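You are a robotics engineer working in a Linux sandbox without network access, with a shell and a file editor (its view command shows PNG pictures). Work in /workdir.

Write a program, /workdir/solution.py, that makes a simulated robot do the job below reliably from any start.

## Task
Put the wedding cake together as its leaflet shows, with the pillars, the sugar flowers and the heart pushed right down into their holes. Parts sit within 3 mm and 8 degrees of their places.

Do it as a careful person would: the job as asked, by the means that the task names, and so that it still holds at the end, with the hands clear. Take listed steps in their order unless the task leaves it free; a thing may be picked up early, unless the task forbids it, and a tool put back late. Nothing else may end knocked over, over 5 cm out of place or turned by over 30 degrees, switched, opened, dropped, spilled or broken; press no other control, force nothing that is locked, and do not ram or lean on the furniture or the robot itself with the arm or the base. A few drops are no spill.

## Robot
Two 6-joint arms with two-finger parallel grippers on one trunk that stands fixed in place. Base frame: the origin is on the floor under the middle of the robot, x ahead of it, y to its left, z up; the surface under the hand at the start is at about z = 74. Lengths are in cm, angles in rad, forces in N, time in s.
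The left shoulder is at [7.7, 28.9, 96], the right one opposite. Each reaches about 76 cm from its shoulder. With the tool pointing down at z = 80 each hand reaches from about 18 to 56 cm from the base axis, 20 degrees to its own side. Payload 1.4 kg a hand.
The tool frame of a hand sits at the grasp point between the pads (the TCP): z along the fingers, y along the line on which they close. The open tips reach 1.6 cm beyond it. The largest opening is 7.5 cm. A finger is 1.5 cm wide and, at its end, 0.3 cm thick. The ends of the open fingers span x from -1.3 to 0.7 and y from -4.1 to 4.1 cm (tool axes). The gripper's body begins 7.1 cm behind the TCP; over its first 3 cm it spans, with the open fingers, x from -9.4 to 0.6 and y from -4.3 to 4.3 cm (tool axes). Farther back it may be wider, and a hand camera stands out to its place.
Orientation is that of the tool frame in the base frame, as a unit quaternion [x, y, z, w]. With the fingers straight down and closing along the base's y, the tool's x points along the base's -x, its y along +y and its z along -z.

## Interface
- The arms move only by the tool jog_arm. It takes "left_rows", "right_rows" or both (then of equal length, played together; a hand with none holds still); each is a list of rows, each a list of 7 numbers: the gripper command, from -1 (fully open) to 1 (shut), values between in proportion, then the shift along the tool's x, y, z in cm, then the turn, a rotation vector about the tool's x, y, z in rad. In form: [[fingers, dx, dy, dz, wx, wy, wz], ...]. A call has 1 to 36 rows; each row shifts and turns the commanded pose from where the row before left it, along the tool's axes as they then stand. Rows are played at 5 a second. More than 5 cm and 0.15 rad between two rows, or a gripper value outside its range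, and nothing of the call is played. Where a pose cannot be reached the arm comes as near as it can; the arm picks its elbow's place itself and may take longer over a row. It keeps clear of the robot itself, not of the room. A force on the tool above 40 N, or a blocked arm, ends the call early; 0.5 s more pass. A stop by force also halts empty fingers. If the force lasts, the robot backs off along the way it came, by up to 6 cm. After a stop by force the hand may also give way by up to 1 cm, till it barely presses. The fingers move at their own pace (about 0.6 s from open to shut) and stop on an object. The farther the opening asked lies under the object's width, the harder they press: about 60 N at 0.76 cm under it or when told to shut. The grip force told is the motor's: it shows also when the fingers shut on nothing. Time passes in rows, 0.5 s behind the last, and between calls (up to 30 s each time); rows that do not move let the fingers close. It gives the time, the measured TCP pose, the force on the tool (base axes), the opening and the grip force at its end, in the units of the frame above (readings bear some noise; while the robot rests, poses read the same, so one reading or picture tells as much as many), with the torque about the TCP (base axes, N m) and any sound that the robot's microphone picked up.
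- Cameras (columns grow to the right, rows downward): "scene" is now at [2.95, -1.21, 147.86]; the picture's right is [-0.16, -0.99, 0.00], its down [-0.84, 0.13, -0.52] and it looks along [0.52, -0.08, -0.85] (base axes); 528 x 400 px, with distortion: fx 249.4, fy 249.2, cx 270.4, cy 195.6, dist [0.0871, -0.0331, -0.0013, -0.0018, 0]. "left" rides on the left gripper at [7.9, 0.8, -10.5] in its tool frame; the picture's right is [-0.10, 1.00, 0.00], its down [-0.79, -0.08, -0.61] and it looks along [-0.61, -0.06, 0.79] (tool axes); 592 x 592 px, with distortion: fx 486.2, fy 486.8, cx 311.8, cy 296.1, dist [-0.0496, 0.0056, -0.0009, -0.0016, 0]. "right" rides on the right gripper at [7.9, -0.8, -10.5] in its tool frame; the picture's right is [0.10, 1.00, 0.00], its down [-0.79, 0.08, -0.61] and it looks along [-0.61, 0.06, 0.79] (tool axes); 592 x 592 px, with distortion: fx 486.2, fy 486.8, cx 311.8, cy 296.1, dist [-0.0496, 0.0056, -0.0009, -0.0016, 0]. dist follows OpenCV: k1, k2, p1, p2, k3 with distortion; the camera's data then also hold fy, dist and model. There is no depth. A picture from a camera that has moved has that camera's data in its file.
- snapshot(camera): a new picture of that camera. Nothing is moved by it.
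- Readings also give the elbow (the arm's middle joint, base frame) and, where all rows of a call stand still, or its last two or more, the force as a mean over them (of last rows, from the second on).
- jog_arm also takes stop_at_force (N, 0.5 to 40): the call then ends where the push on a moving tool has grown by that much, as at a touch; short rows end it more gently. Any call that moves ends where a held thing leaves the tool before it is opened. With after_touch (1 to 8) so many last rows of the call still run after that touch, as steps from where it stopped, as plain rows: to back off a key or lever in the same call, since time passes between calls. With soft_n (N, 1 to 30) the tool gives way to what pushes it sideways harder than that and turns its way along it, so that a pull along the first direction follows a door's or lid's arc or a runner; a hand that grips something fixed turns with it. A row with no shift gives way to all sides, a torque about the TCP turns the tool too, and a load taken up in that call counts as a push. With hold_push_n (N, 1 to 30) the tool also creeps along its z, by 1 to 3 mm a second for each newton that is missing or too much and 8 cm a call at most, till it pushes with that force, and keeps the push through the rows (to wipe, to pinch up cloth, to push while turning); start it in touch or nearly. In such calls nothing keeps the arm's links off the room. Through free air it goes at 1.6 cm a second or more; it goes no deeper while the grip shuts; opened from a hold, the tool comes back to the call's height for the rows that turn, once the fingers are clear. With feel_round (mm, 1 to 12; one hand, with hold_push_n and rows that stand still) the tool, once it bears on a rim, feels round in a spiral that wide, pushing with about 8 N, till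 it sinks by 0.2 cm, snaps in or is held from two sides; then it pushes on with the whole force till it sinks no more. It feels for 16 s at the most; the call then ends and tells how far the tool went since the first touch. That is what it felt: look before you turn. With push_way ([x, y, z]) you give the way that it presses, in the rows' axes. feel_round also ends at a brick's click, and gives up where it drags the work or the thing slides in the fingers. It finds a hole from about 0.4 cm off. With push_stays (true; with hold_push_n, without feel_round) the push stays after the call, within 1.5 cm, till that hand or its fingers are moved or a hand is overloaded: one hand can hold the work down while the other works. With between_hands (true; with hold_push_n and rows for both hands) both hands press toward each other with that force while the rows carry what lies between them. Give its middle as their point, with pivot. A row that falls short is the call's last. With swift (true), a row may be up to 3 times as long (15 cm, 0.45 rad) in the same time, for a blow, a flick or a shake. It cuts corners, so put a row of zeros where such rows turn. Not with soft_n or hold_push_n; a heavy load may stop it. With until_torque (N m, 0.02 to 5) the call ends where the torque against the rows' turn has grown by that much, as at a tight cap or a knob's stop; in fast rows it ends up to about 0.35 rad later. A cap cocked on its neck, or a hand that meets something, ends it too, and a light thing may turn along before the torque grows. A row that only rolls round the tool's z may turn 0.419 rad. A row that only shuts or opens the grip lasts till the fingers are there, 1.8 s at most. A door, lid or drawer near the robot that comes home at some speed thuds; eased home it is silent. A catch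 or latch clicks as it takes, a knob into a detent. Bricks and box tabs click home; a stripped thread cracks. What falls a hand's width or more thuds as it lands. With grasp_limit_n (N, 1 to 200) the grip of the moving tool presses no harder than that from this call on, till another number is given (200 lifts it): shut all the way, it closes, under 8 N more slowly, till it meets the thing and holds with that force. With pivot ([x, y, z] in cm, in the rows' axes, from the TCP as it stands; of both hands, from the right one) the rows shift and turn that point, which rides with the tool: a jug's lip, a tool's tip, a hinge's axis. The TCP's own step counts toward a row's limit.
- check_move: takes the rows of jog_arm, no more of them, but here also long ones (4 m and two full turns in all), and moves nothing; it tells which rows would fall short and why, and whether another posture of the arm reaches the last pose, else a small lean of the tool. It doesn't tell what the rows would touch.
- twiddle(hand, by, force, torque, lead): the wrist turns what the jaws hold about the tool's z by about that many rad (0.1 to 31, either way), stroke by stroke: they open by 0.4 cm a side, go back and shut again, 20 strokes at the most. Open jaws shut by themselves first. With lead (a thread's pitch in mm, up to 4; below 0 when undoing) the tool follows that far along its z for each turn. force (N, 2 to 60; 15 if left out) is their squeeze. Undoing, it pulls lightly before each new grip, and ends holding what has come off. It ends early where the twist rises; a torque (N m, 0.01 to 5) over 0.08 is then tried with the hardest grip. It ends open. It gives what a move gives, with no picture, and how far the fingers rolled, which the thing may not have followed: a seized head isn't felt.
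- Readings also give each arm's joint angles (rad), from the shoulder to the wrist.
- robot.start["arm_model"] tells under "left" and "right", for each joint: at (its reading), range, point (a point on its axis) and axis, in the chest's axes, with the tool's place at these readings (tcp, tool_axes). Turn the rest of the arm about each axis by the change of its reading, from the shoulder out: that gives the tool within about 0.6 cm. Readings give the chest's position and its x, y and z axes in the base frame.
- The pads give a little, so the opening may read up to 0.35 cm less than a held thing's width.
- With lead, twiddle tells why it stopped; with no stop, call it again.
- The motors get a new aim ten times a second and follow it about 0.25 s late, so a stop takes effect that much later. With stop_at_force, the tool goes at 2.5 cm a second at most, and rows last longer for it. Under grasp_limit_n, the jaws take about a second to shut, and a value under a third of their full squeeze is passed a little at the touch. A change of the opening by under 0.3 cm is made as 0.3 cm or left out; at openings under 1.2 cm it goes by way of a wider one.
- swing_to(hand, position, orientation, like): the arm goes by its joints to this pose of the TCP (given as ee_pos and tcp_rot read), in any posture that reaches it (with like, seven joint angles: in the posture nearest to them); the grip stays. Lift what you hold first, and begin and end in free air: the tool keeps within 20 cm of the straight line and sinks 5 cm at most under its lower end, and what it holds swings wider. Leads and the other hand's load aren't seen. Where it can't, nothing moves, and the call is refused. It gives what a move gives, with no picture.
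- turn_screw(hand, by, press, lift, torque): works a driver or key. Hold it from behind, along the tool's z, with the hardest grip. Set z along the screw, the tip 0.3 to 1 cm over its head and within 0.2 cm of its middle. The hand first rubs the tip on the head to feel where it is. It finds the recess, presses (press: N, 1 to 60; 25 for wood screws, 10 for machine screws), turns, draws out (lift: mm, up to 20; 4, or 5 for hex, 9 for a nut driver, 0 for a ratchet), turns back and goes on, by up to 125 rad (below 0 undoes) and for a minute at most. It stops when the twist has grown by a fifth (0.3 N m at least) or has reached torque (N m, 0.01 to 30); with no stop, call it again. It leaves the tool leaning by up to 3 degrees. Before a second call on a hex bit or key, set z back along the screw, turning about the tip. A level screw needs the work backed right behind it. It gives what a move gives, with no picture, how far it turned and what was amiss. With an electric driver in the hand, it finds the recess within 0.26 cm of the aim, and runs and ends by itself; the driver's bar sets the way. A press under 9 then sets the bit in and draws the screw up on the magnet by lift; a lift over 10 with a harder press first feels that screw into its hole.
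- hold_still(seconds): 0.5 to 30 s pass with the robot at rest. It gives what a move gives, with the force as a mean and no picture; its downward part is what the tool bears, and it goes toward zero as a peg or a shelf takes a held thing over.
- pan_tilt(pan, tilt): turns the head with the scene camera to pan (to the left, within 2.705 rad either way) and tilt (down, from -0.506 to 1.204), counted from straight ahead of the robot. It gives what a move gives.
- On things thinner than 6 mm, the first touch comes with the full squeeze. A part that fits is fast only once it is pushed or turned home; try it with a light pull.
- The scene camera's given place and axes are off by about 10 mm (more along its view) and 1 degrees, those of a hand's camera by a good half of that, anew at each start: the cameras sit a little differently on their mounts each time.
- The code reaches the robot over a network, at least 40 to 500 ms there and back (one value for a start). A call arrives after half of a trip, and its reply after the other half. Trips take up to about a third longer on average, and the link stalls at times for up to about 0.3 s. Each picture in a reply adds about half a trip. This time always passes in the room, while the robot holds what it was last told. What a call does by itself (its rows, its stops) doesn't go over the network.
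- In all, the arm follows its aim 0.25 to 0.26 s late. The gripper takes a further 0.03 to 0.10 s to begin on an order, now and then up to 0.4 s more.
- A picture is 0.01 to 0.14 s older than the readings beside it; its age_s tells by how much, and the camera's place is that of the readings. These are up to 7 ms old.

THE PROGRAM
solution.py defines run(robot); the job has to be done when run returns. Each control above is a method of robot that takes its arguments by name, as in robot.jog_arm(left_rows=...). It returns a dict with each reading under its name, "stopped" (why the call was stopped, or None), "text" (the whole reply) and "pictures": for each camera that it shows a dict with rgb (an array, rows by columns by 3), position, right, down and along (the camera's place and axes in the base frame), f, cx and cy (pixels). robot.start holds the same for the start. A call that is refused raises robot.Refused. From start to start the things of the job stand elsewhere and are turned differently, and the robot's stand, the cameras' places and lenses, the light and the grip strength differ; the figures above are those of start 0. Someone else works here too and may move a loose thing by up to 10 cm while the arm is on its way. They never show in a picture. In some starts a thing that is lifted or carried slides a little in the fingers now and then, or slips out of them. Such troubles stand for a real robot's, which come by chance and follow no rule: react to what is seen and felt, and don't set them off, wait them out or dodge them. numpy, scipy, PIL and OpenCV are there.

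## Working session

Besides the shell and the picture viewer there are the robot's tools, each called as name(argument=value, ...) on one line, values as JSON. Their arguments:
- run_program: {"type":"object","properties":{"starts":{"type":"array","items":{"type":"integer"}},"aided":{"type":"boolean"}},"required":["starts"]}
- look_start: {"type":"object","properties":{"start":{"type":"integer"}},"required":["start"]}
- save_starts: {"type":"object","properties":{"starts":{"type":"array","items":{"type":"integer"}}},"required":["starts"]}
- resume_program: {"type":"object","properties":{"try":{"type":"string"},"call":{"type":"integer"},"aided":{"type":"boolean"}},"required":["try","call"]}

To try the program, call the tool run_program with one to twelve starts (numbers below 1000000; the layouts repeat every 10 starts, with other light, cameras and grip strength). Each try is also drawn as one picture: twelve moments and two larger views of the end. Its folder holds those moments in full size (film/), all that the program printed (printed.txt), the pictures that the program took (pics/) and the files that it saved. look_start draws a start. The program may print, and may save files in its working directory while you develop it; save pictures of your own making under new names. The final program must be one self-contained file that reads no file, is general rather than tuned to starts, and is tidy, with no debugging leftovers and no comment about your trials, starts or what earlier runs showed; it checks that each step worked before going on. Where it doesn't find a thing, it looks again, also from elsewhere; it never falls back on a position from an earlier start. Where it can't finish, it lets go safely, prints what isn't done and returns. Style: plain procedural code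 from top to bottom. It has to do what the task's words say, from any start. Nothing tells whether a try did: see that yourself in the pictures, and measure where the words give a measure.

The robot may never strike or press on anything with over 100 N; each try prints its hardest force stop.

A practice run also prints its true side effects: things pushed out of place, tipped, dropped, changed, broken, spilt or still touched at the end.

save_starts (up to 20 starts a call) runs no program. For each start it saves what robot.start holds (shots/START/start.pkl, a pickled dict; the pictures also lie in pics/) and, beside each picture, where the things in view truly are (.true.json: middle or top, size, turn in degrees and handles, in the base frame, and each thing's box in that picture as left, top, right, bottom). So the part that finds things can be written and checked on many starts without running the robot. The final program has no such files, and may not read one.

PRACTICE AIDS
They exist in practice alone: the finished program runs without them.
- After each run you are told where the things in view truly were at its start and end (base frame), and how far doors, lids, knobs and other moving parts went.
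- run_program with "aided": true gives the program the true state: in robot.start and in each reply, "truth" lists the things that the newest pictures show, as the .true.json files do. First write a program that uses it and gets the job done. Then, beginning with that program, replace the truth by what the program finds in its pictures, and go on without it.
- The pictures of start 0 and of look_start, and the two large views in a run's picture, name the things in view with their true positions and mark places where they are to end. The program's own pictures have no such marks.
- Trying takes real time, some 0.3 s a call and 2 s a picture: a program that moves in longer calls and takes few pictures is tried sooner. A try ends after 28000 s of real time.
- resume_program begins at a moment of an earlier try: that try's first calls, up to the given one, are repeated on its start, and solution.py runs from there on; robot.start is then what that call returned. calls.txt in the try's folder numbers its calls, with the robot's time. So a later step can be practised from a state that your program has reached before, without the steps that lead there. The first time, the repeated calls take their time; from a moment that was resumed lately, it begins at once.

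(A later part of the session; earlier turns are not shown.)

```bash
cd /workdir; cat dev/c3_cal.py dev/c4_plan.py dev/c5_grasp.py
```

```text
# ---------------------------------------------------------------- calibrating on the bottom tier

CAKE_TOP = 82.2

# The bottom tier's holes: six for roses, three for pillars, one for the large rose.
CAKE_HOLES = np.vstack([ring(8.1, [30, 90, 150, 210, 270, 330]), ring(4.6, [0, 120, 240]), [[0, 0, 0]]])
HOLE_WIDTHS = np.array([0.6] * 6 + [1.7] * 3 + [0.6])


def cake_holes(cake):
    return CAKE_HOLES @ turn(2, cake[2]).T + [cake[0], cake[1], CAKE_TOP]


def dark_spots(view):
    """Round dark spots on an even, lighter ground: column, row and area of each."""
    grey = cv2.GaussianBlur(view.rgb.astype(np.float32).mean(2), (0, 0), 0.8)
    ground = cv2.morphologyEx(grey, cv2.MORPH_CLOSE, np.ones((75, 75), np.uint8))
    count, labels, stats, _ = cv2.connectedComponentsWithStats((grey < 0.62 * ground).astype(np.uint8))
    spots = []
    for i in range(1, count):
        x, y, w, h, area = stats[i]
        if area < 15 or max(w, h) > 85 or area < 0.5 * w * h or min(x, y) < 6 \
                or x + w > grey.shape[1] - 6 or y + h > grey.shape[0] - 6:
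            continue
        box = np.s_[y - 6:y + h + 6, x - 6:x + w + 6]
        spot = (labels[box] == i).astype(np.uint8)
        near = cv2.dilate(spot, np.ones((7, 7), np.uint8))
        around = grey[box][cv2.dilate(spot, np.ones((13, 13), np.uint8)) > near]
        level = np.median(around)
        if around.min() < 0.72 * level or level < 45 or grey[box][spot > 0].min() > 0.45 * level:
            continue
        weight = np.clip((0.85 - grey[box] / level) / 0.4, 0, 1) * near
        rows, columns = np.mgrid[box]
        spots.append([(columns * weight).sum() / weight.sum(), (rows * weight).sum() / weight.sum(), weight.sum()])
    return np.array(spots).reshape(-1, 3)


def holes_on_level(view, z, spots=None):
    """The dark spots taken as holes in a level top at height z: pixels, places and widths."""
    spots = dark_spots(view) if spots is None else spots
    if not len(spots):
        return np.zeros((0, 2)), np.zeros((0, 3)), np.zeros(0)
    places = on_level(view, spots[:, :2], z)
    depth = (places - view.pos) @ view.rot[:, 2]
    area = spots[:, 2] * np.abs(depth) ** 3 / abs(view.pos[2] - z) / view.matrix[0, 0] ** 2
    return spots[:, :2], places, 2 * np.sqrt(area / np.pi)


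def match_holes(view, holes, widths, reach):
    """Pair the picture's holes with the known ones, which may seem shifted by up to `reach`."""
    pixels, places, seen_widths = holes_on_level(view, holes[0, 2])
    unlike = 99 * (np.abs(np.log(seen_widths[:, None] / widths)) > 0.4)
    offsets = places[:, None] - holes
    slack = 0.3 + 0.28 * reach
    best, pairs = 0, (pixels[:0], np.zeros(0, int))
    for shift in offsets[norm(offsets) + unlike < reach]:
        misses = norm(offsets - shift) + unlike
        good = misses.min(1) < slack
        score = (1.3 * slack - misses.min(1)[good]).sum()
        if score > best:
            best, pairs = score, (pixels[good], misses.argmin(1)[good])
    return pairs


def find_fingertips(views):
    """The two open fingertips, as the dark points that stay put from picture to picture."""
    grey = np.percentile([view.rgb.mean(2) for view in views], 93, axis=0).astype(np.float32)
    level = 0.28 * np.median(grey[150:200, 200:420]) + 0.72 * np.percentile(grey[300:420], 10)
    fine = cv2.resize(grey[150:350], None, fx=4, fy=4)
    _, labels, stats, _ = cv2.connectedComponentsWithStats((fine < level).astype(np.uint8))
    tips = []
    for i in 1 + np.argsort(-stats[1:, 4])[:2]:
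        rows, columns = np.nonzero(labels[:, 400:2000] == i)
        if len(rows):
            tips.append([(columns[rows < rows.min() + 12].mean() + 400.5) / 4 - 0.5, rows.min() / 4 + 149.5])
    tips = np.array(sorted(tips))
    if len(tips) < 2 or not 220 < tips[1, 0] - tips[0, 0] < 350 or abs(tips[1, 1] - tips[0, 1]) > 45:
        return None
    return straighten(views[0], tips)[:, :2]


def calibrate(world):
    """Fit both arms' errors and the cake's place to all sights of the cake's holes so far."""
    arms = [arm for arm in world.arms.values() if arm.sights]
    data = []
    for arm in arms:
        q, heading = (np.array([getattr(sight, key) for sight in arm.sights]) for key in ("q", "heading"))
        which = np.concatenate([np.full(len(sight.holes), i) for i, sight in enumerate(arm.sights)])
        data.append((q, heading, gravity_torque(arm, q), which, np.concatenate([s.holes for s in arm.sights]),
                     np.vstack([sight.rays for sight in arm.sights])))

    def misses(values):
        out = [values[3:], (values[:3] - world.cake_guess) / [4, 4, 0.2]]
        holes = cake_holes(values[:3])
        for arm, part, (q, heading, torque, which, index, rays) in zip(arms, values[3:].reshape(len(arms), -1), data):
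            set_errors(arm, part * ERROR_SIZE)
            pos, rot = true_pose(arm, q, heading, torque)
            local = (np.einsum("nji,nj->ni", rot[which], holes[index] - pos[which]) - arm.cam_pos) @ arm.cam_rot
            out.append(486 * (local[:, :2] / local[:, 2:] - rays).ravel())
            if arm.tips is not None:
                local = (FINGERTIP * [[1, -1, 1], [1, 1, 1]] - arm.cam_pos) @ arm.cam_rot
                out.append(900 * (local[:, :2] / local[:, 2:] - arm.tips).ravel())
        return np.concatenate(out)

    first = np.concatenate([world.cake] + [arm.errors / ERROR_SIZE for arm in arms])
    fit = least_squares(misses, first, loss="soft_l1", f_scale=2.5, max_nfev=25)
    world.cake = fit.x[:3]
    left = misses(fit.x)[len(first):]
    take_readings(world, world.reply)
    return float(np.percentile(np.abs(left), 95))


def add_sight(world, view, reach):
    pixels, index = match_holes(view, cake_holes(world.cake), HOLE_WIDTHS, reach)
    if len(set(index)) == len(index) >= 5:
        view.arm.sights.append(Record(q=view.q, heading=view.heading, holes=index,
                                      rays=straighten(view, pixels)[:, :2]))
        return True
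    return False


# ---------------------------------------------------------------- keeping clear

# A finger as rows of balls: z, radius and the x of each ball.
FINGER = ((1.3, 0.3, (-0.3, 0.25)), (0.5, 0.35, (-0.95, -0.3, 0.3)), (-0.5, 0.45, (-1.6, -0.7, 0.25)),
          (-1.8, 0.6, (-2.3, -1.05, 0.15)), (-3.3, 0.8, (-3.1, -1.55, 0.0)), (-5.0, 0.95, (-4.1, -2.05, 0.0)),
          (-6.5, 1.1, (-5.0, -2.5, 0.0)))
PALM = [(x, y, -8.7, 1.9) for x in (-7.8, -5.3, -2.8, -0.3) for y in (-4.3, -1.5, 1.5, 4.3)]
MOTOR = [(-4.4, 0, -12, 3.4), (-4.4, 0, -15.5, 3.6), (-4.4, 0, -19, 3.6)]
BRACKET = [(x, 0, -12, 1.3) for x in (0.5, 3.0, 5.5)]
BODY = [(-6, 0, 0, 20, 46, 2.5, 91.5), (6, 30, 0, 0, 0, 6.5, 102), (6, -30, 0, 0, 0, 6.5, 102)]


def hand_balls(arm, gap):
    """Balls (x, y, z, radius) that cover a hand, in its tool frame."""
    fingers = [(x, side * (gap / 2 + r), z, r) for z, r, xs in FINGER for x in xs for side in (-1, 1)]
    return np.array(fingers + PALM + MOTOR + BRACKET + [(8.6, 0.8 * arm.side, -11.4, 2.2)])


def arm_balls(arm, q, gap):
    """Middles (..., n, 3) and radii of the balls that cover the whole arm at joint angles q."""
    pos, rot = true_pose(arm, q)
    hand = hand_balls(arm, gap)
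    joints = chain(arm, q + arm.zero)[2]
    links = [joints[..., i, :] * (1 - s) + joints[..., i + 1, :] * s
             for i, shares in ((3, (0.5, 1.0)), (2, (0.2, 0.4, 0.6, 0.8, 1.0)), (1, (0.3, 0.55, 0.8, 1.0)))
             for s in shares]
    middles = np.concatenate([pos[..., None, :] + hand[:, :3] @ np.swapaxes(rot, -1, -2), np.stack(links, -2)], -2)
    return middles, np.concatenate([hand[:, 3], np.full(len(links), 4.8)])


def distance_to(solids, points, flat=0.0):
    """From points (or level discs of radius `flat`) to the nearest solid.

    A solid stands on the table: x, y, yaw, half length, half width, rounding and top.
    """
    nearest = points[..., 2] - TABLE_Z
    for x, y, yaw, length, width, rounding, top in solids:
        dx, dy, c, s = points[..., 0] - x, points[..., 1] - y, np.cos(yaw), np.sin(yaw)
        along, across = np.abs(c * dx + s * dy) - length, np.abs(c * dy - s * dx) - width
        beside = np.hypot(np.maximum(along, 0), np.maximum(across, 0)) - rounding - flat \
            + np.minimum(np.maximum(along, across), 0)
        above = points[..., 2] - top
        nearest = np.minimum(nearest, np.where((beside > 0) & (above > 0), np.hypot(beside, above), np.maximum(beside, above)))
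    return nearest


def between_arms(first, second):
    """The gap between sets of balls: the first (..., n, 3), the second (m, 3)."""
    (a, a_radii), (b, b_radii) = first, second
    squares = (a * a).sum(-1)[..., None] + (b * b).sum(-1) - 2 * a @ b.T
    return (np.sqrt(np.maximum(squares, 0)) - a_radii[:, None] - b_radii).min((-1, -2))


def solids_of(world, gripped=None):
    """Everything on the table as solids, but for the piece of a thing that is to be gripped."""
    solids = BODY + [solid for fixture in world.fixtures.values() for solid in fixture]
    for thing in world.things:
        upright, lying = abs(thing.axis[2]), norm(thing.axis[:2])
        for low, high, radius in thing.kind.shape[:-1 if thing is gripped else None]:
            x, y, z = thing.foot + thing.axis * (low + high) / 2
            half = (high - low) / 2
            solids.append((x, y, np.arctan2(thing.axis[1], thing.axis[0]), half * lying, radius * (1 - upright),
                           radius * upright, z + half * upright + radius * lying))
    return solids


def clearance(world, arm, q, gap=None, gripped=None, loaded=True, alone=False):
    """The room around the arm and its load at joint angles q (..., 6); -9 out of reach."""
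    room = np.full(q.shape[:-1], -9.0)
    good = (joint_room(q) > 0.04) & (np.nan_to_num(q[..., 2]) > 0.2)
    if good.any():
        solids = solids_of(world, gripped)
        middles, radii = arm_balls(arm, q[good], arm.gap if gap is None else gap)
        free = (distance_to(solids, middles[:, :-4]) - radii[:-4]).min(-1)
        if loaded and arm.load:
            pos, rot = true_pose(arm, q[good])
            for low, high, radius in arm.load.kind.shape:
                ball = min(radius, (high - low) / 2)
                heights = np.linspace(low + ball, high - ball, int((high - low) / 1.6) + 1)[:, None]
                points = pos[:, None] + (arm.load.foot + heights * arm.load.axis) @ np.swapaxes(rot, -1, -2)
                free = np.minimum(free, distance_to(solids, points, radius - ball).min(-1) - ball)
        if not alone:
            other = other_arm(world, arm)
            free = np.minimum(free, between_arms((middles, radii), arm_balls(other, other.q, other.gap)) - 3.0)
        room[good] = free
    return room


def other_arm(world, arm):
    return world.arms[HANDS[arm.name == "left"]]


def find_route(world, arm, goal, margin=3.0):
    """Joint angles that lead to the goal with room to spare, a heavy load upright; None if there are none."""
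    ends = np.array([arm.q, goal])
    (pos, rot), end_room = chain(arm, ends)[:2], clearance(world, arm, ends)
    stops = ends[:, None] + np.zeros((2, 400, 6))
    spread = np.linspace(0, 1, 400)[:, None]
    for end in (0, 1):
        shift = world.random.uniform([-22, -14, 0], [6, 14, 22], (400, 3)) * spread ** 0.7
        shift += (pos[1 - end] - pos[end]) * world.random.uniform(0, 0.4, (400, 1)) * spread
        tip = turn(1, world.random.uniform(-0.9, 0.2, 400) * spread[:, 0] * (arm.weight == 0))
        stops[end] = nominal_joints(arm, pos[end] + shift, rot[end] @ tip)
    corners = np.stack([arm.q + 0 * stops[0], *stops, goal + 0 * stops[0]], 1)
    corners = corners[joint_room(corners[:, 1:3]).min(1) > 0.0]
    if arm.weight:
        ways = straight_way(arm, corners[:, :-1], corners[:, 1:], 12).reshape(len(corners), -1, 6)
    else:
        ways = np.linspace(corners[:, :-1], corners[:, 1:], 12, axis=2).reshape(len(corners), -1, 6)
    ways = ways[joint_room(ways[:, 1:]).min(1) > 0.0]
    best, route = -0.9 * margin, None
    for way in ways[np.argsort(effort(arm, ways).sum(1))]:
        way = np.vstack([arm.q, spaced(arm, arm.q, way[1:], 0.45)]) if effort(arm, way).max() > 0.45 else way
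        points = chain(arm, way)[0]
        wanted = np.minimum(margin, (np.maximum(end_room, -1) - 0.3 + 0.3 * norm(points[:, None] - pos)).min(1))
        room = clearance(world, arm, way[2:])
        spare = np.where(room < np.minimum(wanted[2:], 0.8), -9, room - wanted[2:]).min()
        if spare > best:
            best, route = spare, way
        if spare > -0.3:
            break
    return route


def travel(world, arm, goal):
    """Go to the joint angles around whatever is in the way. Tells whether the arm got there."""
    route = find_route(world, arm, goal)
    return route is not None and glide(world, arm, route, 0.5 if arm.weight else 0.9)


def park(world, arm):
    goal = np.array([0.75 * arm.side, -0.3, 1.6, 1.4, 0, 0])
    return norm(arm.q - goal) < 0.1 or travel(world, arm, goal)


def travel_to_best(world, arm, postures, scores):
    """Go to the best of the postures to which there is a way. Gives its number, or None."""
    scores = np.array(scores, float)
    for _ in range(4):
        if not len(scores) or scores.max() < -8:
            break
        best = scores.argmax()
        if travel(world, arm, postures[best]):
            return best
        scores[norm(postures - postures[best]) < 0.25] = -9
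    return None


def viewpoints(world, arm, target, distances, row=-0.3):
    """The postures that put the target in the picture, clear of the fingers, with line of sight and distance."""
    heading, lean, distance = (a.ravel() for a in np.meshgrid(HEADINGS, np.arange(-0.45, 1.3, 0.15), distances))
    rots = leaning(heading, lean)
    rays = rots @ arm.cam_rot @ unit([0, row, 1])
    q = joints_for(arm, target - rays * distance[:, None] - rots @ arm.cam_pos, rots)
    good = clearance(world, arm, q) > 1.8
    return q[good], rays[good], distance[good]


# ---------------------------------------------------------------- choosing postures

def open_gap(kind):
    return min(kind.width + 1.5, 7.5)


def ease_of(q):
    """A preference for postures away from the joints' limits and from the stretched arm."""
    return np.minimum(joint_room(q), 0.3) + np.minimum(np.nan_to_num(q[..., 2]), 0.7) - 0.1 * np.nan_to_num(np.abs(q[..., 4:])).sum(-1)


def least_room(world, arm, pos, rot, steps, gripped=None):
    """The least room at many tool poses over steps of (rise, way back along the fingers, opening)."""
    room = np.full(len(pos), 9.0)
    for rise, back, gap in steps:
        live = room > -1
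        q = joints_for(arm, pos[live] + rise * UP - back * rot[live, :, 2], rot[live])
        room[live] = np.minimum(room[live], clearance(world, arm, q, gap, gripped, loaded=False, alone=True))
    return room


def hold_at(kind, lean):
    """How a part lies in the tool frame when the hand leans on it by so much."""
    axis = -np.array([np.sin(lean), 0, np.cos(lean)])
    return Record(kind=kind, axis=axis, foot=PINCH - kind.grip * axis)


def seat_postures(world, arm, hold, seat, headings=HEADINGS):
    """The tool's orientations that stand the held part upright over its seat, and how good each is."""
    kind = hold.kind
    rots = turn(2, headings) @ tipped_to(hold.axis * [-1, 1, -1]).T @ turn(1, np.pi)
    pos = seat - rots @ hold.foot
    steps = ((-kind.depth, 0, kind.width + 1), (-kind.depth / 2, 0, kind.width), (0, 0, kind.width),
             (3, 0, kind.width), (-kind.depth, 3.5, kind.width + 1))
    room = least_room(world, arm, pos, rots, steps)
    return rots, np.where(room > 0.15, np.minimum(room, 0.6) * 2 + ease_of(joints_for(arm, pos + 3 * UP, rots)), -9)


def grasp_postures(world, arm, thing, leans, headings, rise):
    """The tool's orientations for gripping a part across its axis, and how good each is."""
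    kind = thing.kind
    rots = tipped_to(thing.axis) @ leaning(headings, leans)
    pos = thing.foot + kind.grip * thing.axis - rots @ PINCH
    gap = open_gap(kind)
    room = least_room(world, arm, pos, rots, ((0, 0, gap), (0, 2, gap), (0, 5, gap), (rise, 0, kind.width)), thing)
    return rots, np.where(room > 0.0, np.minimum(room, 0.6) * 2 + ease_of(joints_for(arm, pos, rots)), -9)
```

```bash
cd /workdir; cat dev/c55_see.py dev/c6_start.py dev/c7_aim.py
```

```text
# ---------------------------------------------------------------- seeing the parts

# Each colour as log(red / green) and log(blue / green), counted from the table's own.
PALETTE = np.array([(GREEN, 0, 0), (BLUE, 0, 0.2), (LEAF, -0.13, -0.45), (WHITE, 0.13, 0.04), (WHITE, 0.21, -0.01),
                    (WOOD, 0.28, -0.15), (WOOD, 0.38, -0.28), (YELLOW, 0.11, -0.3), (YELLOW, 0.25, -0.55),
                    (YELLOW, 0.5, -0.9), (PINK, 0.47, 0.12), (PINK, 0.68, 0.28), (RED, 1.2, 0.15)], np.float32)


def own_hand(view):
    """Where the hand hides the camera's picture."""
    mask = np.zeros(view.rgb.shape[:2], np.uint8)
    finger = np.array([(x, view.gap / 2 + y, z + 0.3) for z, r, xs in FINGER
                       for x in (xs[0] - r, xs[-1] + r) for y in (0, 2 * r)])
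    palm = np.array([(x, y, z) for x in (-9.4, 0.6) for y in (-7, 0, 7) for z in (-9, -6.4)])
    for points in (finger, finger * [1, -1, 1], palm):
        cv2.fillConvexPoly(mask, cv2.convexHull(np.int32(project(view, view.tool_pos + points @ view.tool_rot.T))), 1)
    return cv2.dilate(mask, np.ones((5, 5), np.uint8)) > 0


def table_colour(views, cake):
    points = np.vstack([ring(radius, np.arange(90, 225, 3.0)) for radius in (13.5, 15, 16.5)]) + [*cake[:2], TABLE_Z]
    values = np.vstack([sample(view, points[None], view.rgb * ~own_hand(view)[..., None])[0] for view in views])
    return np.median(np.log(values[values.min(1) > 20] + 4), axis=0)


def colours(view):
    """Each pixel's colour; 0 where the hand is in the way."""
    if view.colours is None:
        logs = np.log(cv2.GaussianBlur(view.rgb, (0, 0), 0.7) + np.float32(4)) - np.float32(view.arm.table_colour)
        red, green, blue = logs[..., :1], logs[..., 1:2], logs[..., 2:]
        unlike = (red - green - PALETTE[:, 1]) ** 2 + (blue - green - PALETTE[:, 2]) ** 2
        unlike[(red[..., 0] > 0.42) | (view.rgb[..., 0] > 248), :3] = 9
        view.colours = PALETTE[unlike.argmin(-1), 0].astype(np.uint16)
        view.colours[logs.max(-1) < -1.8] = DARK
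        view.colours[own_hand(view)] = 0
    return view.colours


def match(view, thing, reach=0.0):
    """Slide the thing's drawn outline over the picture: the shift across the line of sight, quality and share seen."""
    middle, frame = middle_of(thing), frame_of(thing)
    depth = (middle - view.pos) @ view.rot[:, 2]
    centre = project(view, middle)
    if depth < 6 or np.abs(centre - 296).max() > 300:
        return np.zeros(3), 0.0, 0.0
    scale = min(1.0, 4.0 * depth / view.matrix[0, 0] * (2 + 7 / thing.kind.spot[1]))
    per_cm = scale * view.matrix[0, 0] / depth
    pieces = [(colour, thing.foot + points @ frame.T) for colour, points in thing.kind.looks]
    pieces.sort(key=lambda piece: -norm(piece[1].mean(0) - view.pos))
    outlines = [scale * project(view, points) for _, points in pieces]
    rim, slack = int((0.3 + 0.12 * thing.kind.spot[1]) * per_cm) + 1, int(reach * per_cm)
    corner = np.vstack(outlines).min(0) - rim - 1
    size = np.int32(np.minimum(np.vstack(outlines).max(0) - corner + rim + 2, 500))
    drawn = np.zeros(size[::-1], np.uint8)
    for number, outline in enumerate(outlines, 1):
        cv2.fillConvexPoly(drawn, cv2.convexHull(np.int32(8 * (outline - corner))), number, shift=3)
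    seen = cv2.warpAffine(colours(view), np.column_stack([scale * np.eye(2), slack - corner]),
                          tuple(size + 2 * slack), flags=cv2.INTER_NEAREST)
    score, shown, whole = 0, 0, 1e-6
    for number, (colour, _) in enumerate(pieces, 1):
        inside = (drawn == number).astype(np.float32)
        around = cv2.dilate(inside, cv2.getStructuringElement(cv2.MORPH_ELLIPSE, (2 * rim + 1,) * 2))
        around *= drawn == 0 if (drawn[around > inside] == 0).any() else drawn != number
        if inside.any() and around.any():
            pattern = np.float32((inside / inside.sum() - around / around.sum()) * np.sqrt(inside.sum()))
            signs = np.float32(np.select([seen & colour > 0, (seen == 0) | (seen == LEAF)], [1, 0], -1))
            score += cv2.matchTemplate(signs, pattern, cv2.TM_CCORR) if slack else np.array([[(signs * pattern).sum()]])
            shown += (np.abs(pattern) * (seen[slack:slack + size[1], slack:slack + size[0]] > 0)).sum()
            whole += np.abs(pattern).sum()
    if shown < 0.3 * whole:
        return np.zeros(3), 0.0, 0.0
    steps = np.moveaxis(np.mgrid[-slack:slack + 1, -slack:slack + 1][::-1], 0, -1)
    score = score / shown - 0.06 * (norm(steps) / max(slack, 1)) ** 2
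    best = np.unravel_index(score.argmax(), score.shape)
    weight = np.maximum(score - score[best] + 0.04, 0) * (norm(steps - steps[best]) < 0.3 * per_cm)
    ray = unit(straighten(view, centre + (steps * weight[..., None]).sum((0, 1)) / weight.sum() / scale)[0] @ view.rot.T)
    return view.pos + ray * ((middle - view.pos) @ ray) - middle, float(score[best]), float(shown / whole)


def support_at(world, point):
    """The height of what lies under a point."""
    return max([TABLE_Z] + [solid[-1] for solids in world.fixtures.values() for solid in solids
                            if solid[-1] < point[2] and distance_to([solid], point * [1, 1, 0] + (solid[-1] - 0.1) * UP) < 0])


def resting_height(world, thing):
    """Where the thing's middle is if it rests on what is under it, or stands in its holder."""
    kind, support = thing.kind, support_at(world, middle_of(thing) + 0.5 * UP)
    if thing.axis[2] > 0.95:
        sunk = {PILLAR.name: 2.9, COLLAR.name: 0, TOP_TIER.name: 0, MIDDLE_TIER.name: 0}.get(kind.name, kind.depth)
        return support + kind.middle - sunk * (support > 76.5)
    points = np.vstack([points for _, points in kind.looks]) - kind.middle * UP
    return support - (points @ frame_of(thing)[2]).min()


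def centre_on(world, thing, views, reach, trust):
    """Shift the thing to where the views show it. `trust` is how much its resting height counts against a view."""
    shifts, qualities, shares = map(np.array, zip(*[match(view, thing, reach) for view in views]))
    weights = shares ** 2 * np.maximum(qualities, 0) ** 3
    rise = resting_height(world, thing) - middle_of(thing)[2]
    rays = unit([middle_of(thing) - view.pos for view in views])
    across = np.eye(3) - rays[:, :, None] * rays[:, None, :]
    level = np.outer(UP, UP) * trust * (weights.max() + 1e-3) / (1 + (rise / 0.8) ** 4)
    move = np.zeros(3)
    for _ in range(3):
        fair = weights / (1 + (norm(apply(across, shifts - move)) / 0.5) ** 2)
        move = np.linalg.solve((fair[:, None, None] * across).sum(0) + level + 1e-3 * np.eye(3), fair @ shifts + level @ UP * rise)
    thing.foot = thing.foot + move
    doubts = np.minimum(norm(apply(across, shifts - move)) ** 2, 1) * 0.3
    weights = shares ** 2 * np.maximum(qualities, 0.25)
    thing.quality = weights @ (qualities - doubts) / (weights.sum() + 0.1)
    return shares > 0


def posed(thing, axis, yaw):
    """The thing turned about its middle."""
    return make_thing(thing.kind, middle_of(thing) - thing.kind.middle * unit(axis), axis, yaw)


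def agreement(thing, views, shifts):
    """How well the thing fits the views as it is, each view with its own small error."""
    fits = np.array([match(view, make_thing(thing.kind, thing.foot + shift, thing.axis, thing.yaw))[1:]
                     for view, shift in zip(views, shifts)])
    weights = fits[:, 1] ** 2 * (np.maximum(fits[:, 0], 0) + 0.2)
    return weights @ fits[:, 0] / (weights.sum() + 0.15)


def poses_of(kind):
    """The ways (axis, yaw) in which a part can rest, in groups of about the same height, and a doubt for each."""
    around = ring(1, np.arange(0, 360, 20))
    if kind in FLOWERS:
        tilted = [(np.sin(tilt) * way + np.cos(tilt) * UP, 0) for tilt in np.radians([69, 92, 120, 148]) for way in around]
        return [([(UP, 0)], 0.0), ([(-UP, 0)] + tilted, 0.05)]
    if kind is HEART:
        return [([(UP, yaw) for yaw in HEADINGS[:18:2]], 0.0), ([(way, np.arctan2(way[1], way[0])) for way in around], 0.2)]
    if kind is PILLAR:
        return [([(UP, 0)], 0.0), ([(way, 0) for way in around], 0.1)]
    return [([(UP, 0)], 0.0)]


def fit_thing(world, rough, views, reach):
    """The pose, near this one, in which the part best fits the views."""
    kind, best = rough.kind, rough
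    views = [view for view, shown in zip(views, centre_on(world, rough, views, reach, 0.05)) if shown]
    if rough.quality < 0.12:
        return rough
    views = sorted(views, key=lambda view: -np.prod(match(view, rough, 0.6)[1:]))[:5]
    ray, rough.quality = middle_of(rough) - views[0].pos, 0.0
    for poses, doubt in poses_of(kind):
        thing = posed(rough, *poses[0])
        rise = resting_height(world, thing) - middle_of(thing)[2]
        if abs(rise) > 2.6:
            continue
        thing.foot += ray * rise / ray[2]
        centre_on(world, thing, views, 0.7, 2.0)
        for step in (0, 0.2, 0.1, 0.05) * (len(poses) > 1):
            if step and kind is HEART and thing.axis[2] > 0.9:
                poses = [(UP, thing.yaw + way) for way in (0, -step, step)]
            elif step:
                ways = ring(step, np.arange(0, 360, 60 if kind in FLOWERS else 90)) @ tipped_to(thing.axis).T
                poses = [(thing.axis + way * [1, 1, kind in FLOWERS], thing.yaw) for way in (0 * UP, *ways)
                         if thing.axis[2] + way[2] < 0.45]
            shifts = [match(view, thing, 0.5)[0] for view in views]
            thing = max((posed(thing, *pose) for pose in poses), key=lambda trial: agreement(trial, views, shifts))
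        centre_on(world, thing, views, 0.6, 2.0)
        thing.quality -= doubt
        best = max(best, thing, key=lambda thing: thing.quality)
    return best


def top_view(views, grid, z, colour):
    """The share of the views that show this colour at each grid point on the level z."""
    hits, count = 0, 0.6
    for view in views:
        points = grid + z * UP
        pixels = np.float32(project(view, points))
        seen = cv2.remap(colours(view), pixels[..., 0], pixels[..., 1], cv2.INTER_NEAREST)
        weight = (seen > 0) * np.maximum(unit(view.pos - points)[..., 2], 0) ** 2
        hits, count = hits + weight * (seen & colour > 0), count + weight
    return np.float32(hits / count)


def grid_around(x, y, length, width):
    """Points 0.4 apart; rows run along x and columns along y."""
    xs, ys = np.meshgrid(np.arange(x - length, x + length, 0.4), np.arange(y - width, y + width, 0.4), indexing="ij")
    return np.stack([xs, ys, 0 * xs], -1)


def stands_out(picture, length, width, rounding, rim, yaw=0.0):
    """How much more of the picture lies in a rounded box than in a rim around it, at each grid point."""
    half = 0.4 * np.ceil((np.hypot(length, width) + rounding + rim) / 0.4)
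    beside = distance_to([(0, 0, yaw, length, width, rounding, 999)], grid_around(0, 0, half + 0.2, half + 0.2) + [0.2, 0.2, 200])
    inside, around = beside < 0, (beside > 0.3) & (beside < rim)
    return cv2.filter2D(picture, -1, np.float32(inside / inside.sum() - around / around.sum()), borderType=cv2.BORDER_CONSTANT)


def find_box(picture, grid, length, width, yaws):
    """The x, y and yaw of the box with these half sides that stands out best in a top view."""
    scores = np.array([stands_out(picture, length, width, 0, 2.5, yaw) for yaw in yaws])
    best, row, column = np.unravel_index(scores.argmax(), scores.shape)
    return (*grid[row, column, :2], yaws[best])


def find_fixtures(world, views):
    """The flower block, the pillar rack and the leaflet, which leans back from its foot."""
    grid = grid_around(world.cake[0], world.cake[1], 25, 62)
    for name, colour, length, width, top in (("block", BLUE, 8.5, 10.5, 77.2), ("rack", WOOD, 9.0, 3.0, 77.4)):
        picture = np.minimum(top_view(views, grid, TABLE_Z, colour), top_view(views, grid, top, colour))
        world.fixtures[name] = [(*find_box(picture, grid, length, width, np.arange(-1.56, 1.57, 0.06)), length, width, 0, top)]
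    paper = top_view(views, grid, TABLE_Z, WHITE | WOOD) - top_view(views, grid, TABLE_Z, GREEN | BLUE)
    paper[norm(grid[..., :2] - world.cake[:2]) < 13] = -0.5
    x, y, yaw = find_box(paper[50:-8], grid[50:], 3.0, 21.0, np.arange(-0.36, 0.37, 0.04))
    world.fixtures["leaflet"] = [(x + (back + 7) * np.cos(yaw), y + (back + 7) * np.sin(yaw), yaw, 10, 18.5, 0, top)
                                 for back, top in ((0, 79), (1.3, 84), (2.6, 89), (3.9, 95), (5.4, 102))]
    world.fixtures.pop("unknown", None)


def overlap(a, b):
    """Whether two things would take the same room."""
    reach = [thing.kind.spot[1] for thing in (a, b)]
    offset = middle_of(a) - middle_of(b)
    return norm(offset[:2]) < 0.75 * sum(reach) and abs(offset[2]) < 1.5 + sum(reach)


def find_parts(world, views, grid, kinds=KINDS):
    """Add the loose parts that the views show within the grid, as many of each kind as are missing."""
    fixtures = [solid for solids in world.fixtures.values() for solid in solids]
    on_table = cv2.blur(top_view(views, grid, TABLE_Z, GREEN | BLUE), (25, 25)) > 0.12
    found = []
    for kind in kinds:
        missing = kind.count - sum(thing.kind is kind for thing in world.things)
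        colour, radius, levels = kind.spot
        if not missing:
            continue
        scores = np.array([stands_out(top_view(views, grid, z, colour), 0, 0, radius, 1 + radius / 4)
                           * on_table * (distance_to(fixtures, grid + z * UP) > 0) for z in levels])
        guesses = []
        if kind is PILLAR:
            x, y, yaw = world.fixtures["rack"][0][:3]
            guesses = [np.array([x + slot * np.cos(yaw), y + slot * np.sin(yaw), levels[-1]]) for slot in (-6, 0, 6)]
        while len(guesses) < missing + 3 + 4 * (colour & YELLOW > 0) and scores.max() > 0.12:
            level, row, column = np.unravel_index(scores.argmax(), scores.shape)
            scores[:, norm(grid - grid[row, column]) < 1.6 * radius + 0.3] = 0
            guesses.append(grid[row, column] + levels[level] * UP)
        for middle in guesses:
            thing = make_thing(kind, middle - kind.middle * UP)
            if not any(overlap(thing, other) for other in world.things):
                found.append(fit_thing(world, thing, views, 1.2))
    for thing in sorted(found, key=lambda thing: -thing.quality):
        if thing.quality > 0.3 and not any(overlap(thing, other) for other in world.things) \
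                and sum(other.kind is thing.kind for other in world.things) < thing.kind.count:
            world.things.append(thing)
    return found


# ---------------------------------------------------------------- getting ready

def cake_in(view):
    """The bottom tier's x, y and yaw from its three pillar holes; None if the picture doesn't show them."""
    _, places, widths = holes_on_level(view, CAKE_TOP)
    for trio in combinations(places[np.abs(np.log(widths / 1.7)) < 0.35], 3):
        spokes = (trio - np.mean(trio, 0)) @ [1, 1j, 0]
        phase = np.mean(spokes ** 3) / 4.6 ** 3
        if np.abs(spokes ** 3 / 4.6 ** 3 - phase).max() < 0.45 and 0.6 < abs(phase) < 1.6:
            return np.array([*np.mean(trio, 0)[:2], np.angle(phase) / 3])
    return None


def look_down(world, arm, target, distance):
    """A picture of the target from as nearly above as the arm can take it; None if it can't get there."""
    q, rays, distances = viewpoints(world, arm, target, distance * np.array([0.85, 1.0, 1.2, 1.45]), -0.15)
    score = -2 * rays[:, 2] - np.abs(np.log(distances / distance)) + ease_of(q)
    return None if travel_to_best(world, arm, q, score) is None else look(world, arm)


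def search_cake(world):
    for x, y in ((48, 0), (38, -1), (58, 0), (48, 20), (48, -20), (35, 25), (35, -25), (58, 25), (58, -25)):
        arm = world.arms[HANDS[y < 0]]
        view = look_down(world, arm, np.array([x, y, CAKE_TOP]), 38)
        cake = view and cake_in(view)
        if cake is not None:
            return cake
        park(world, arm)
    return None


def sight_cake(world, arm, count=12):
    """Take pictures of the bottom tier from postures that differ as much as they can."""
    middle, random = np.array([*world.cake[:2], CAKE_TOP]), world.random.uniform
    facing = np.arctan2(*(middle - arm.base)[1::-1])
    rots = leaning(facing + random(-0.9, 0.9, 1500), random(-0.2, 0.8, 1500), random(-0.8, 0.8, 1500))
    rays = apply(rots @ arm.cam_rot, unit(random([-0.1, -0.25, 1], [0.1, -0.08, 1], (1500, 3))))
    q = joints_for(arm, middle - rays * random(21, 33, (1500, 1)) - rots @ arm.cam_pos, rots)
    q = q[(clearance(world, arm, q) > 2) & (joint_room(q) > 0.15) & (np.nan_to_num(q[:, 2]) > 0.4) & (rays[:, 2] < -0.55)]
    chosen, views = [0] * (len(q) > 0), []
    while 0 < len(chosen) < count:
        chosen.append(norm(q[:, None] - q[chosen]).min(1).argmax())
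    while chosen:
        nearest = min(chosen, key=lambda i: norm(q[i] - arm.q))
        chosen.remove(nearest)
        if travel(world, arm, q[nearest]):
            views.append(look(world, arm))
            add_sight(world, views[-1], 4.5)
    arm.tips = find_fingertips(views) if views else None
    park(world, arm)


def get_ready(world):
    """Find the bottom tier and calibrate both arms on it. Tells whether that worked."""
    world.fixtures["unknown"] = [(45, 0, 0, 25, 70, 0, 88), (67, 0, 0, 20, 70, 0, 101)]
    for arm in world.arms.values():
        take_over(world, arm)
    for arm in world.arms.values():
        park(world, arm)
    for _ in range(3):
        world.cake = world.cake_guess = search_cake(world)
        if world.cake is None:
            continue
        world.fixtures["unknown"][1] = (world.cake[0] + 28, 0, 0, 20, 70, 0, 101)
        for arm in world.arms.values():
            arm.sights = []
            park(world, other_arm(world, arm))
            sight_cake(world, arm)
        if min(len(arm.sights) for arm in world.arms.values()) >= 8 and calibrate(world) < 5:
            return True
    return False


# ---------------------------------------------------------------- measuring a held part

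def sample(view, points, picture=None):
    """A picture's values at base-frame points (rows, columns, 3)."""
    pixels = project(view, points).astype(np.float32)
    picture = view.rgb if picture is None else picture
    return cv2.remap(picture.astype(np.float32), pixels[..., 0], pixels[..., 1], cv2.INTER_LINEAR)


def find_hole(view, hole, width, reach):
    """Where, on its level, a dark round hole shows near the place where it is expected; None if it doesn't."""
    step = width / 30
    reach *= norm(hole - view.pos) / max(view.pos[2] - hole[2], 1.0)
    span = step * np.arange(-int(reach / step) - 26, int(reach / step) + 27)
    points = hole + np.stack([*np.meshgrid(span, span), np.zeros((len(span), len(span)))], -1)
    grey = np.log(sample(view, points).mean(2) + 10)
    radius = np.hypot(*np.mgrid[-24:25, -24:25])
    inside, outside = (np.float32(m / m.sum()) for m in (radius < 15, (radius > 15) & (radius < 23)))
    contrast = cv2.filter2D(grey, -1, outside - inside)
    rays = unit(points - view.pos)
    aside = norm(np.cross(rays, hole - view.pos)) * norm(hole - view.pos) / max(view.pos[2] - hole[2], 1.0) / reach
    best = np.unravel_index(np.where(aside < 1, contrast * (1 - 0.3 * aside ** 2), 0).argmax(), grey.shape)
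    if contrast[best] < 0.25:
        return None
    weight = np.maximum(contrast - 0.8 * contrast[best], 0) * (norm(points - points[best]) < width / 2)
    return (points * weight[..., None]).sum((0, 1)) / weight.sum()


def anchor(view, hole, width, reach):
    """Shift the camera so that the hole is where the picture shows it. Tells whether it shows."""
    seen = find_hole(view, hole, width, reach)
    if seen is not None:
        ray = unit(seen - view.pos)
        view.pos = view.pos + hole - seen - ray * ((hole - seen) @ ray)
    return seen is not None


def trace_stem(view, foot, axis, radius, length, reach, hole=None):
    """Find a stem near where it is expected: two points on its axis, the first at its end, and how clear it is."""
    side = unit(np.cross(axis, foot - view.pos))
    step, half = 0.02, int((1.7 * reach + 2 * radius) / 0.02)
    along, across = np.arange(-1.3, length, 0.04), step * np.arange(-half, half + 1)
    points = foot + along[:, None, None] * axis + across[:, None] * side
    strip = cv2.GaussianBlur(np.log(sample(view, points) + 10), (0, 0), 1.2, sigmaY=1.2)
    sides = np.sqrt(norm(cv2.blur(np.gradient(strip, axis=1), (1, 5))))
    ends = np.sqrt(norm(np.gradient(strip, axis=0)) / 2)
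    r = int(round(radius / step))
    if hole is not None:
        rays = points - view.pos
        clear = norm(view.pos + rays * (hole[2] - view.pos[2]) / rays[..., 2:] - hole) > 0.5
        sides, ends = (np.where(clear, m, np.minimum(m, np.median(m))) for m in (sides, ends))
    left, right = np.roll(sides, r, 1), np.roll(sides, -r, 1)
    pairs = (left + right) / 4 + np.minimum(left, right) / 2 - cv2.blur(np.maximum(ends, sides / 2), (r + 1, 1))
    low, high = np.meshgrid(np.arange(-reach, reach, step), np.arange(-0.7 * reach, 0.7 * reach, step))
    low, high = low.ravel(), high.ravel()
    lines = np.rint(half + (low[:, None] + (high - low)[:, None] * along / length) / step).astype(int).clip(0, 2 * half)
    rows = np.flatnonzero(along > 0.3)
    scores = pairs[rows, lines[:, rows]].mean(1)
    best = (scores - 0.02 * (np.abs(low) + np.abs(high - low)) / reach).argmax()
    rows = np.arange(len(along))
    stem, cap = pairs[rows, lines[best]], cv2.blur(ends, (r, 1))[rows, lines[best]]
    end = max(rows[10:-16], key=lambda i: stem[i + 4:i + 16].mean() - stem[i - 10:i].mean() + cap[i] - 0.03 * abs(along[i]))
    s = np.array([[along[end] + 0.06], [length]])
    return foot + s * axis + (low[best] + (high[best] - low[best]) * s / length) * side, scores[best]


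def cross_lines(own, own_line, other, other_line):
    """The end and direction of a line seen by two cameras; the end is the one that the first of them sees."""
    normal = unit(np.cross(*(other_line - other.pos)))
    rays = own_line - own.pos
    end, top = own.pos + rays * ((other.pos - own.pos) @ normal / (rays @ normal))[:, None]
    return end, unit(top - end)
```

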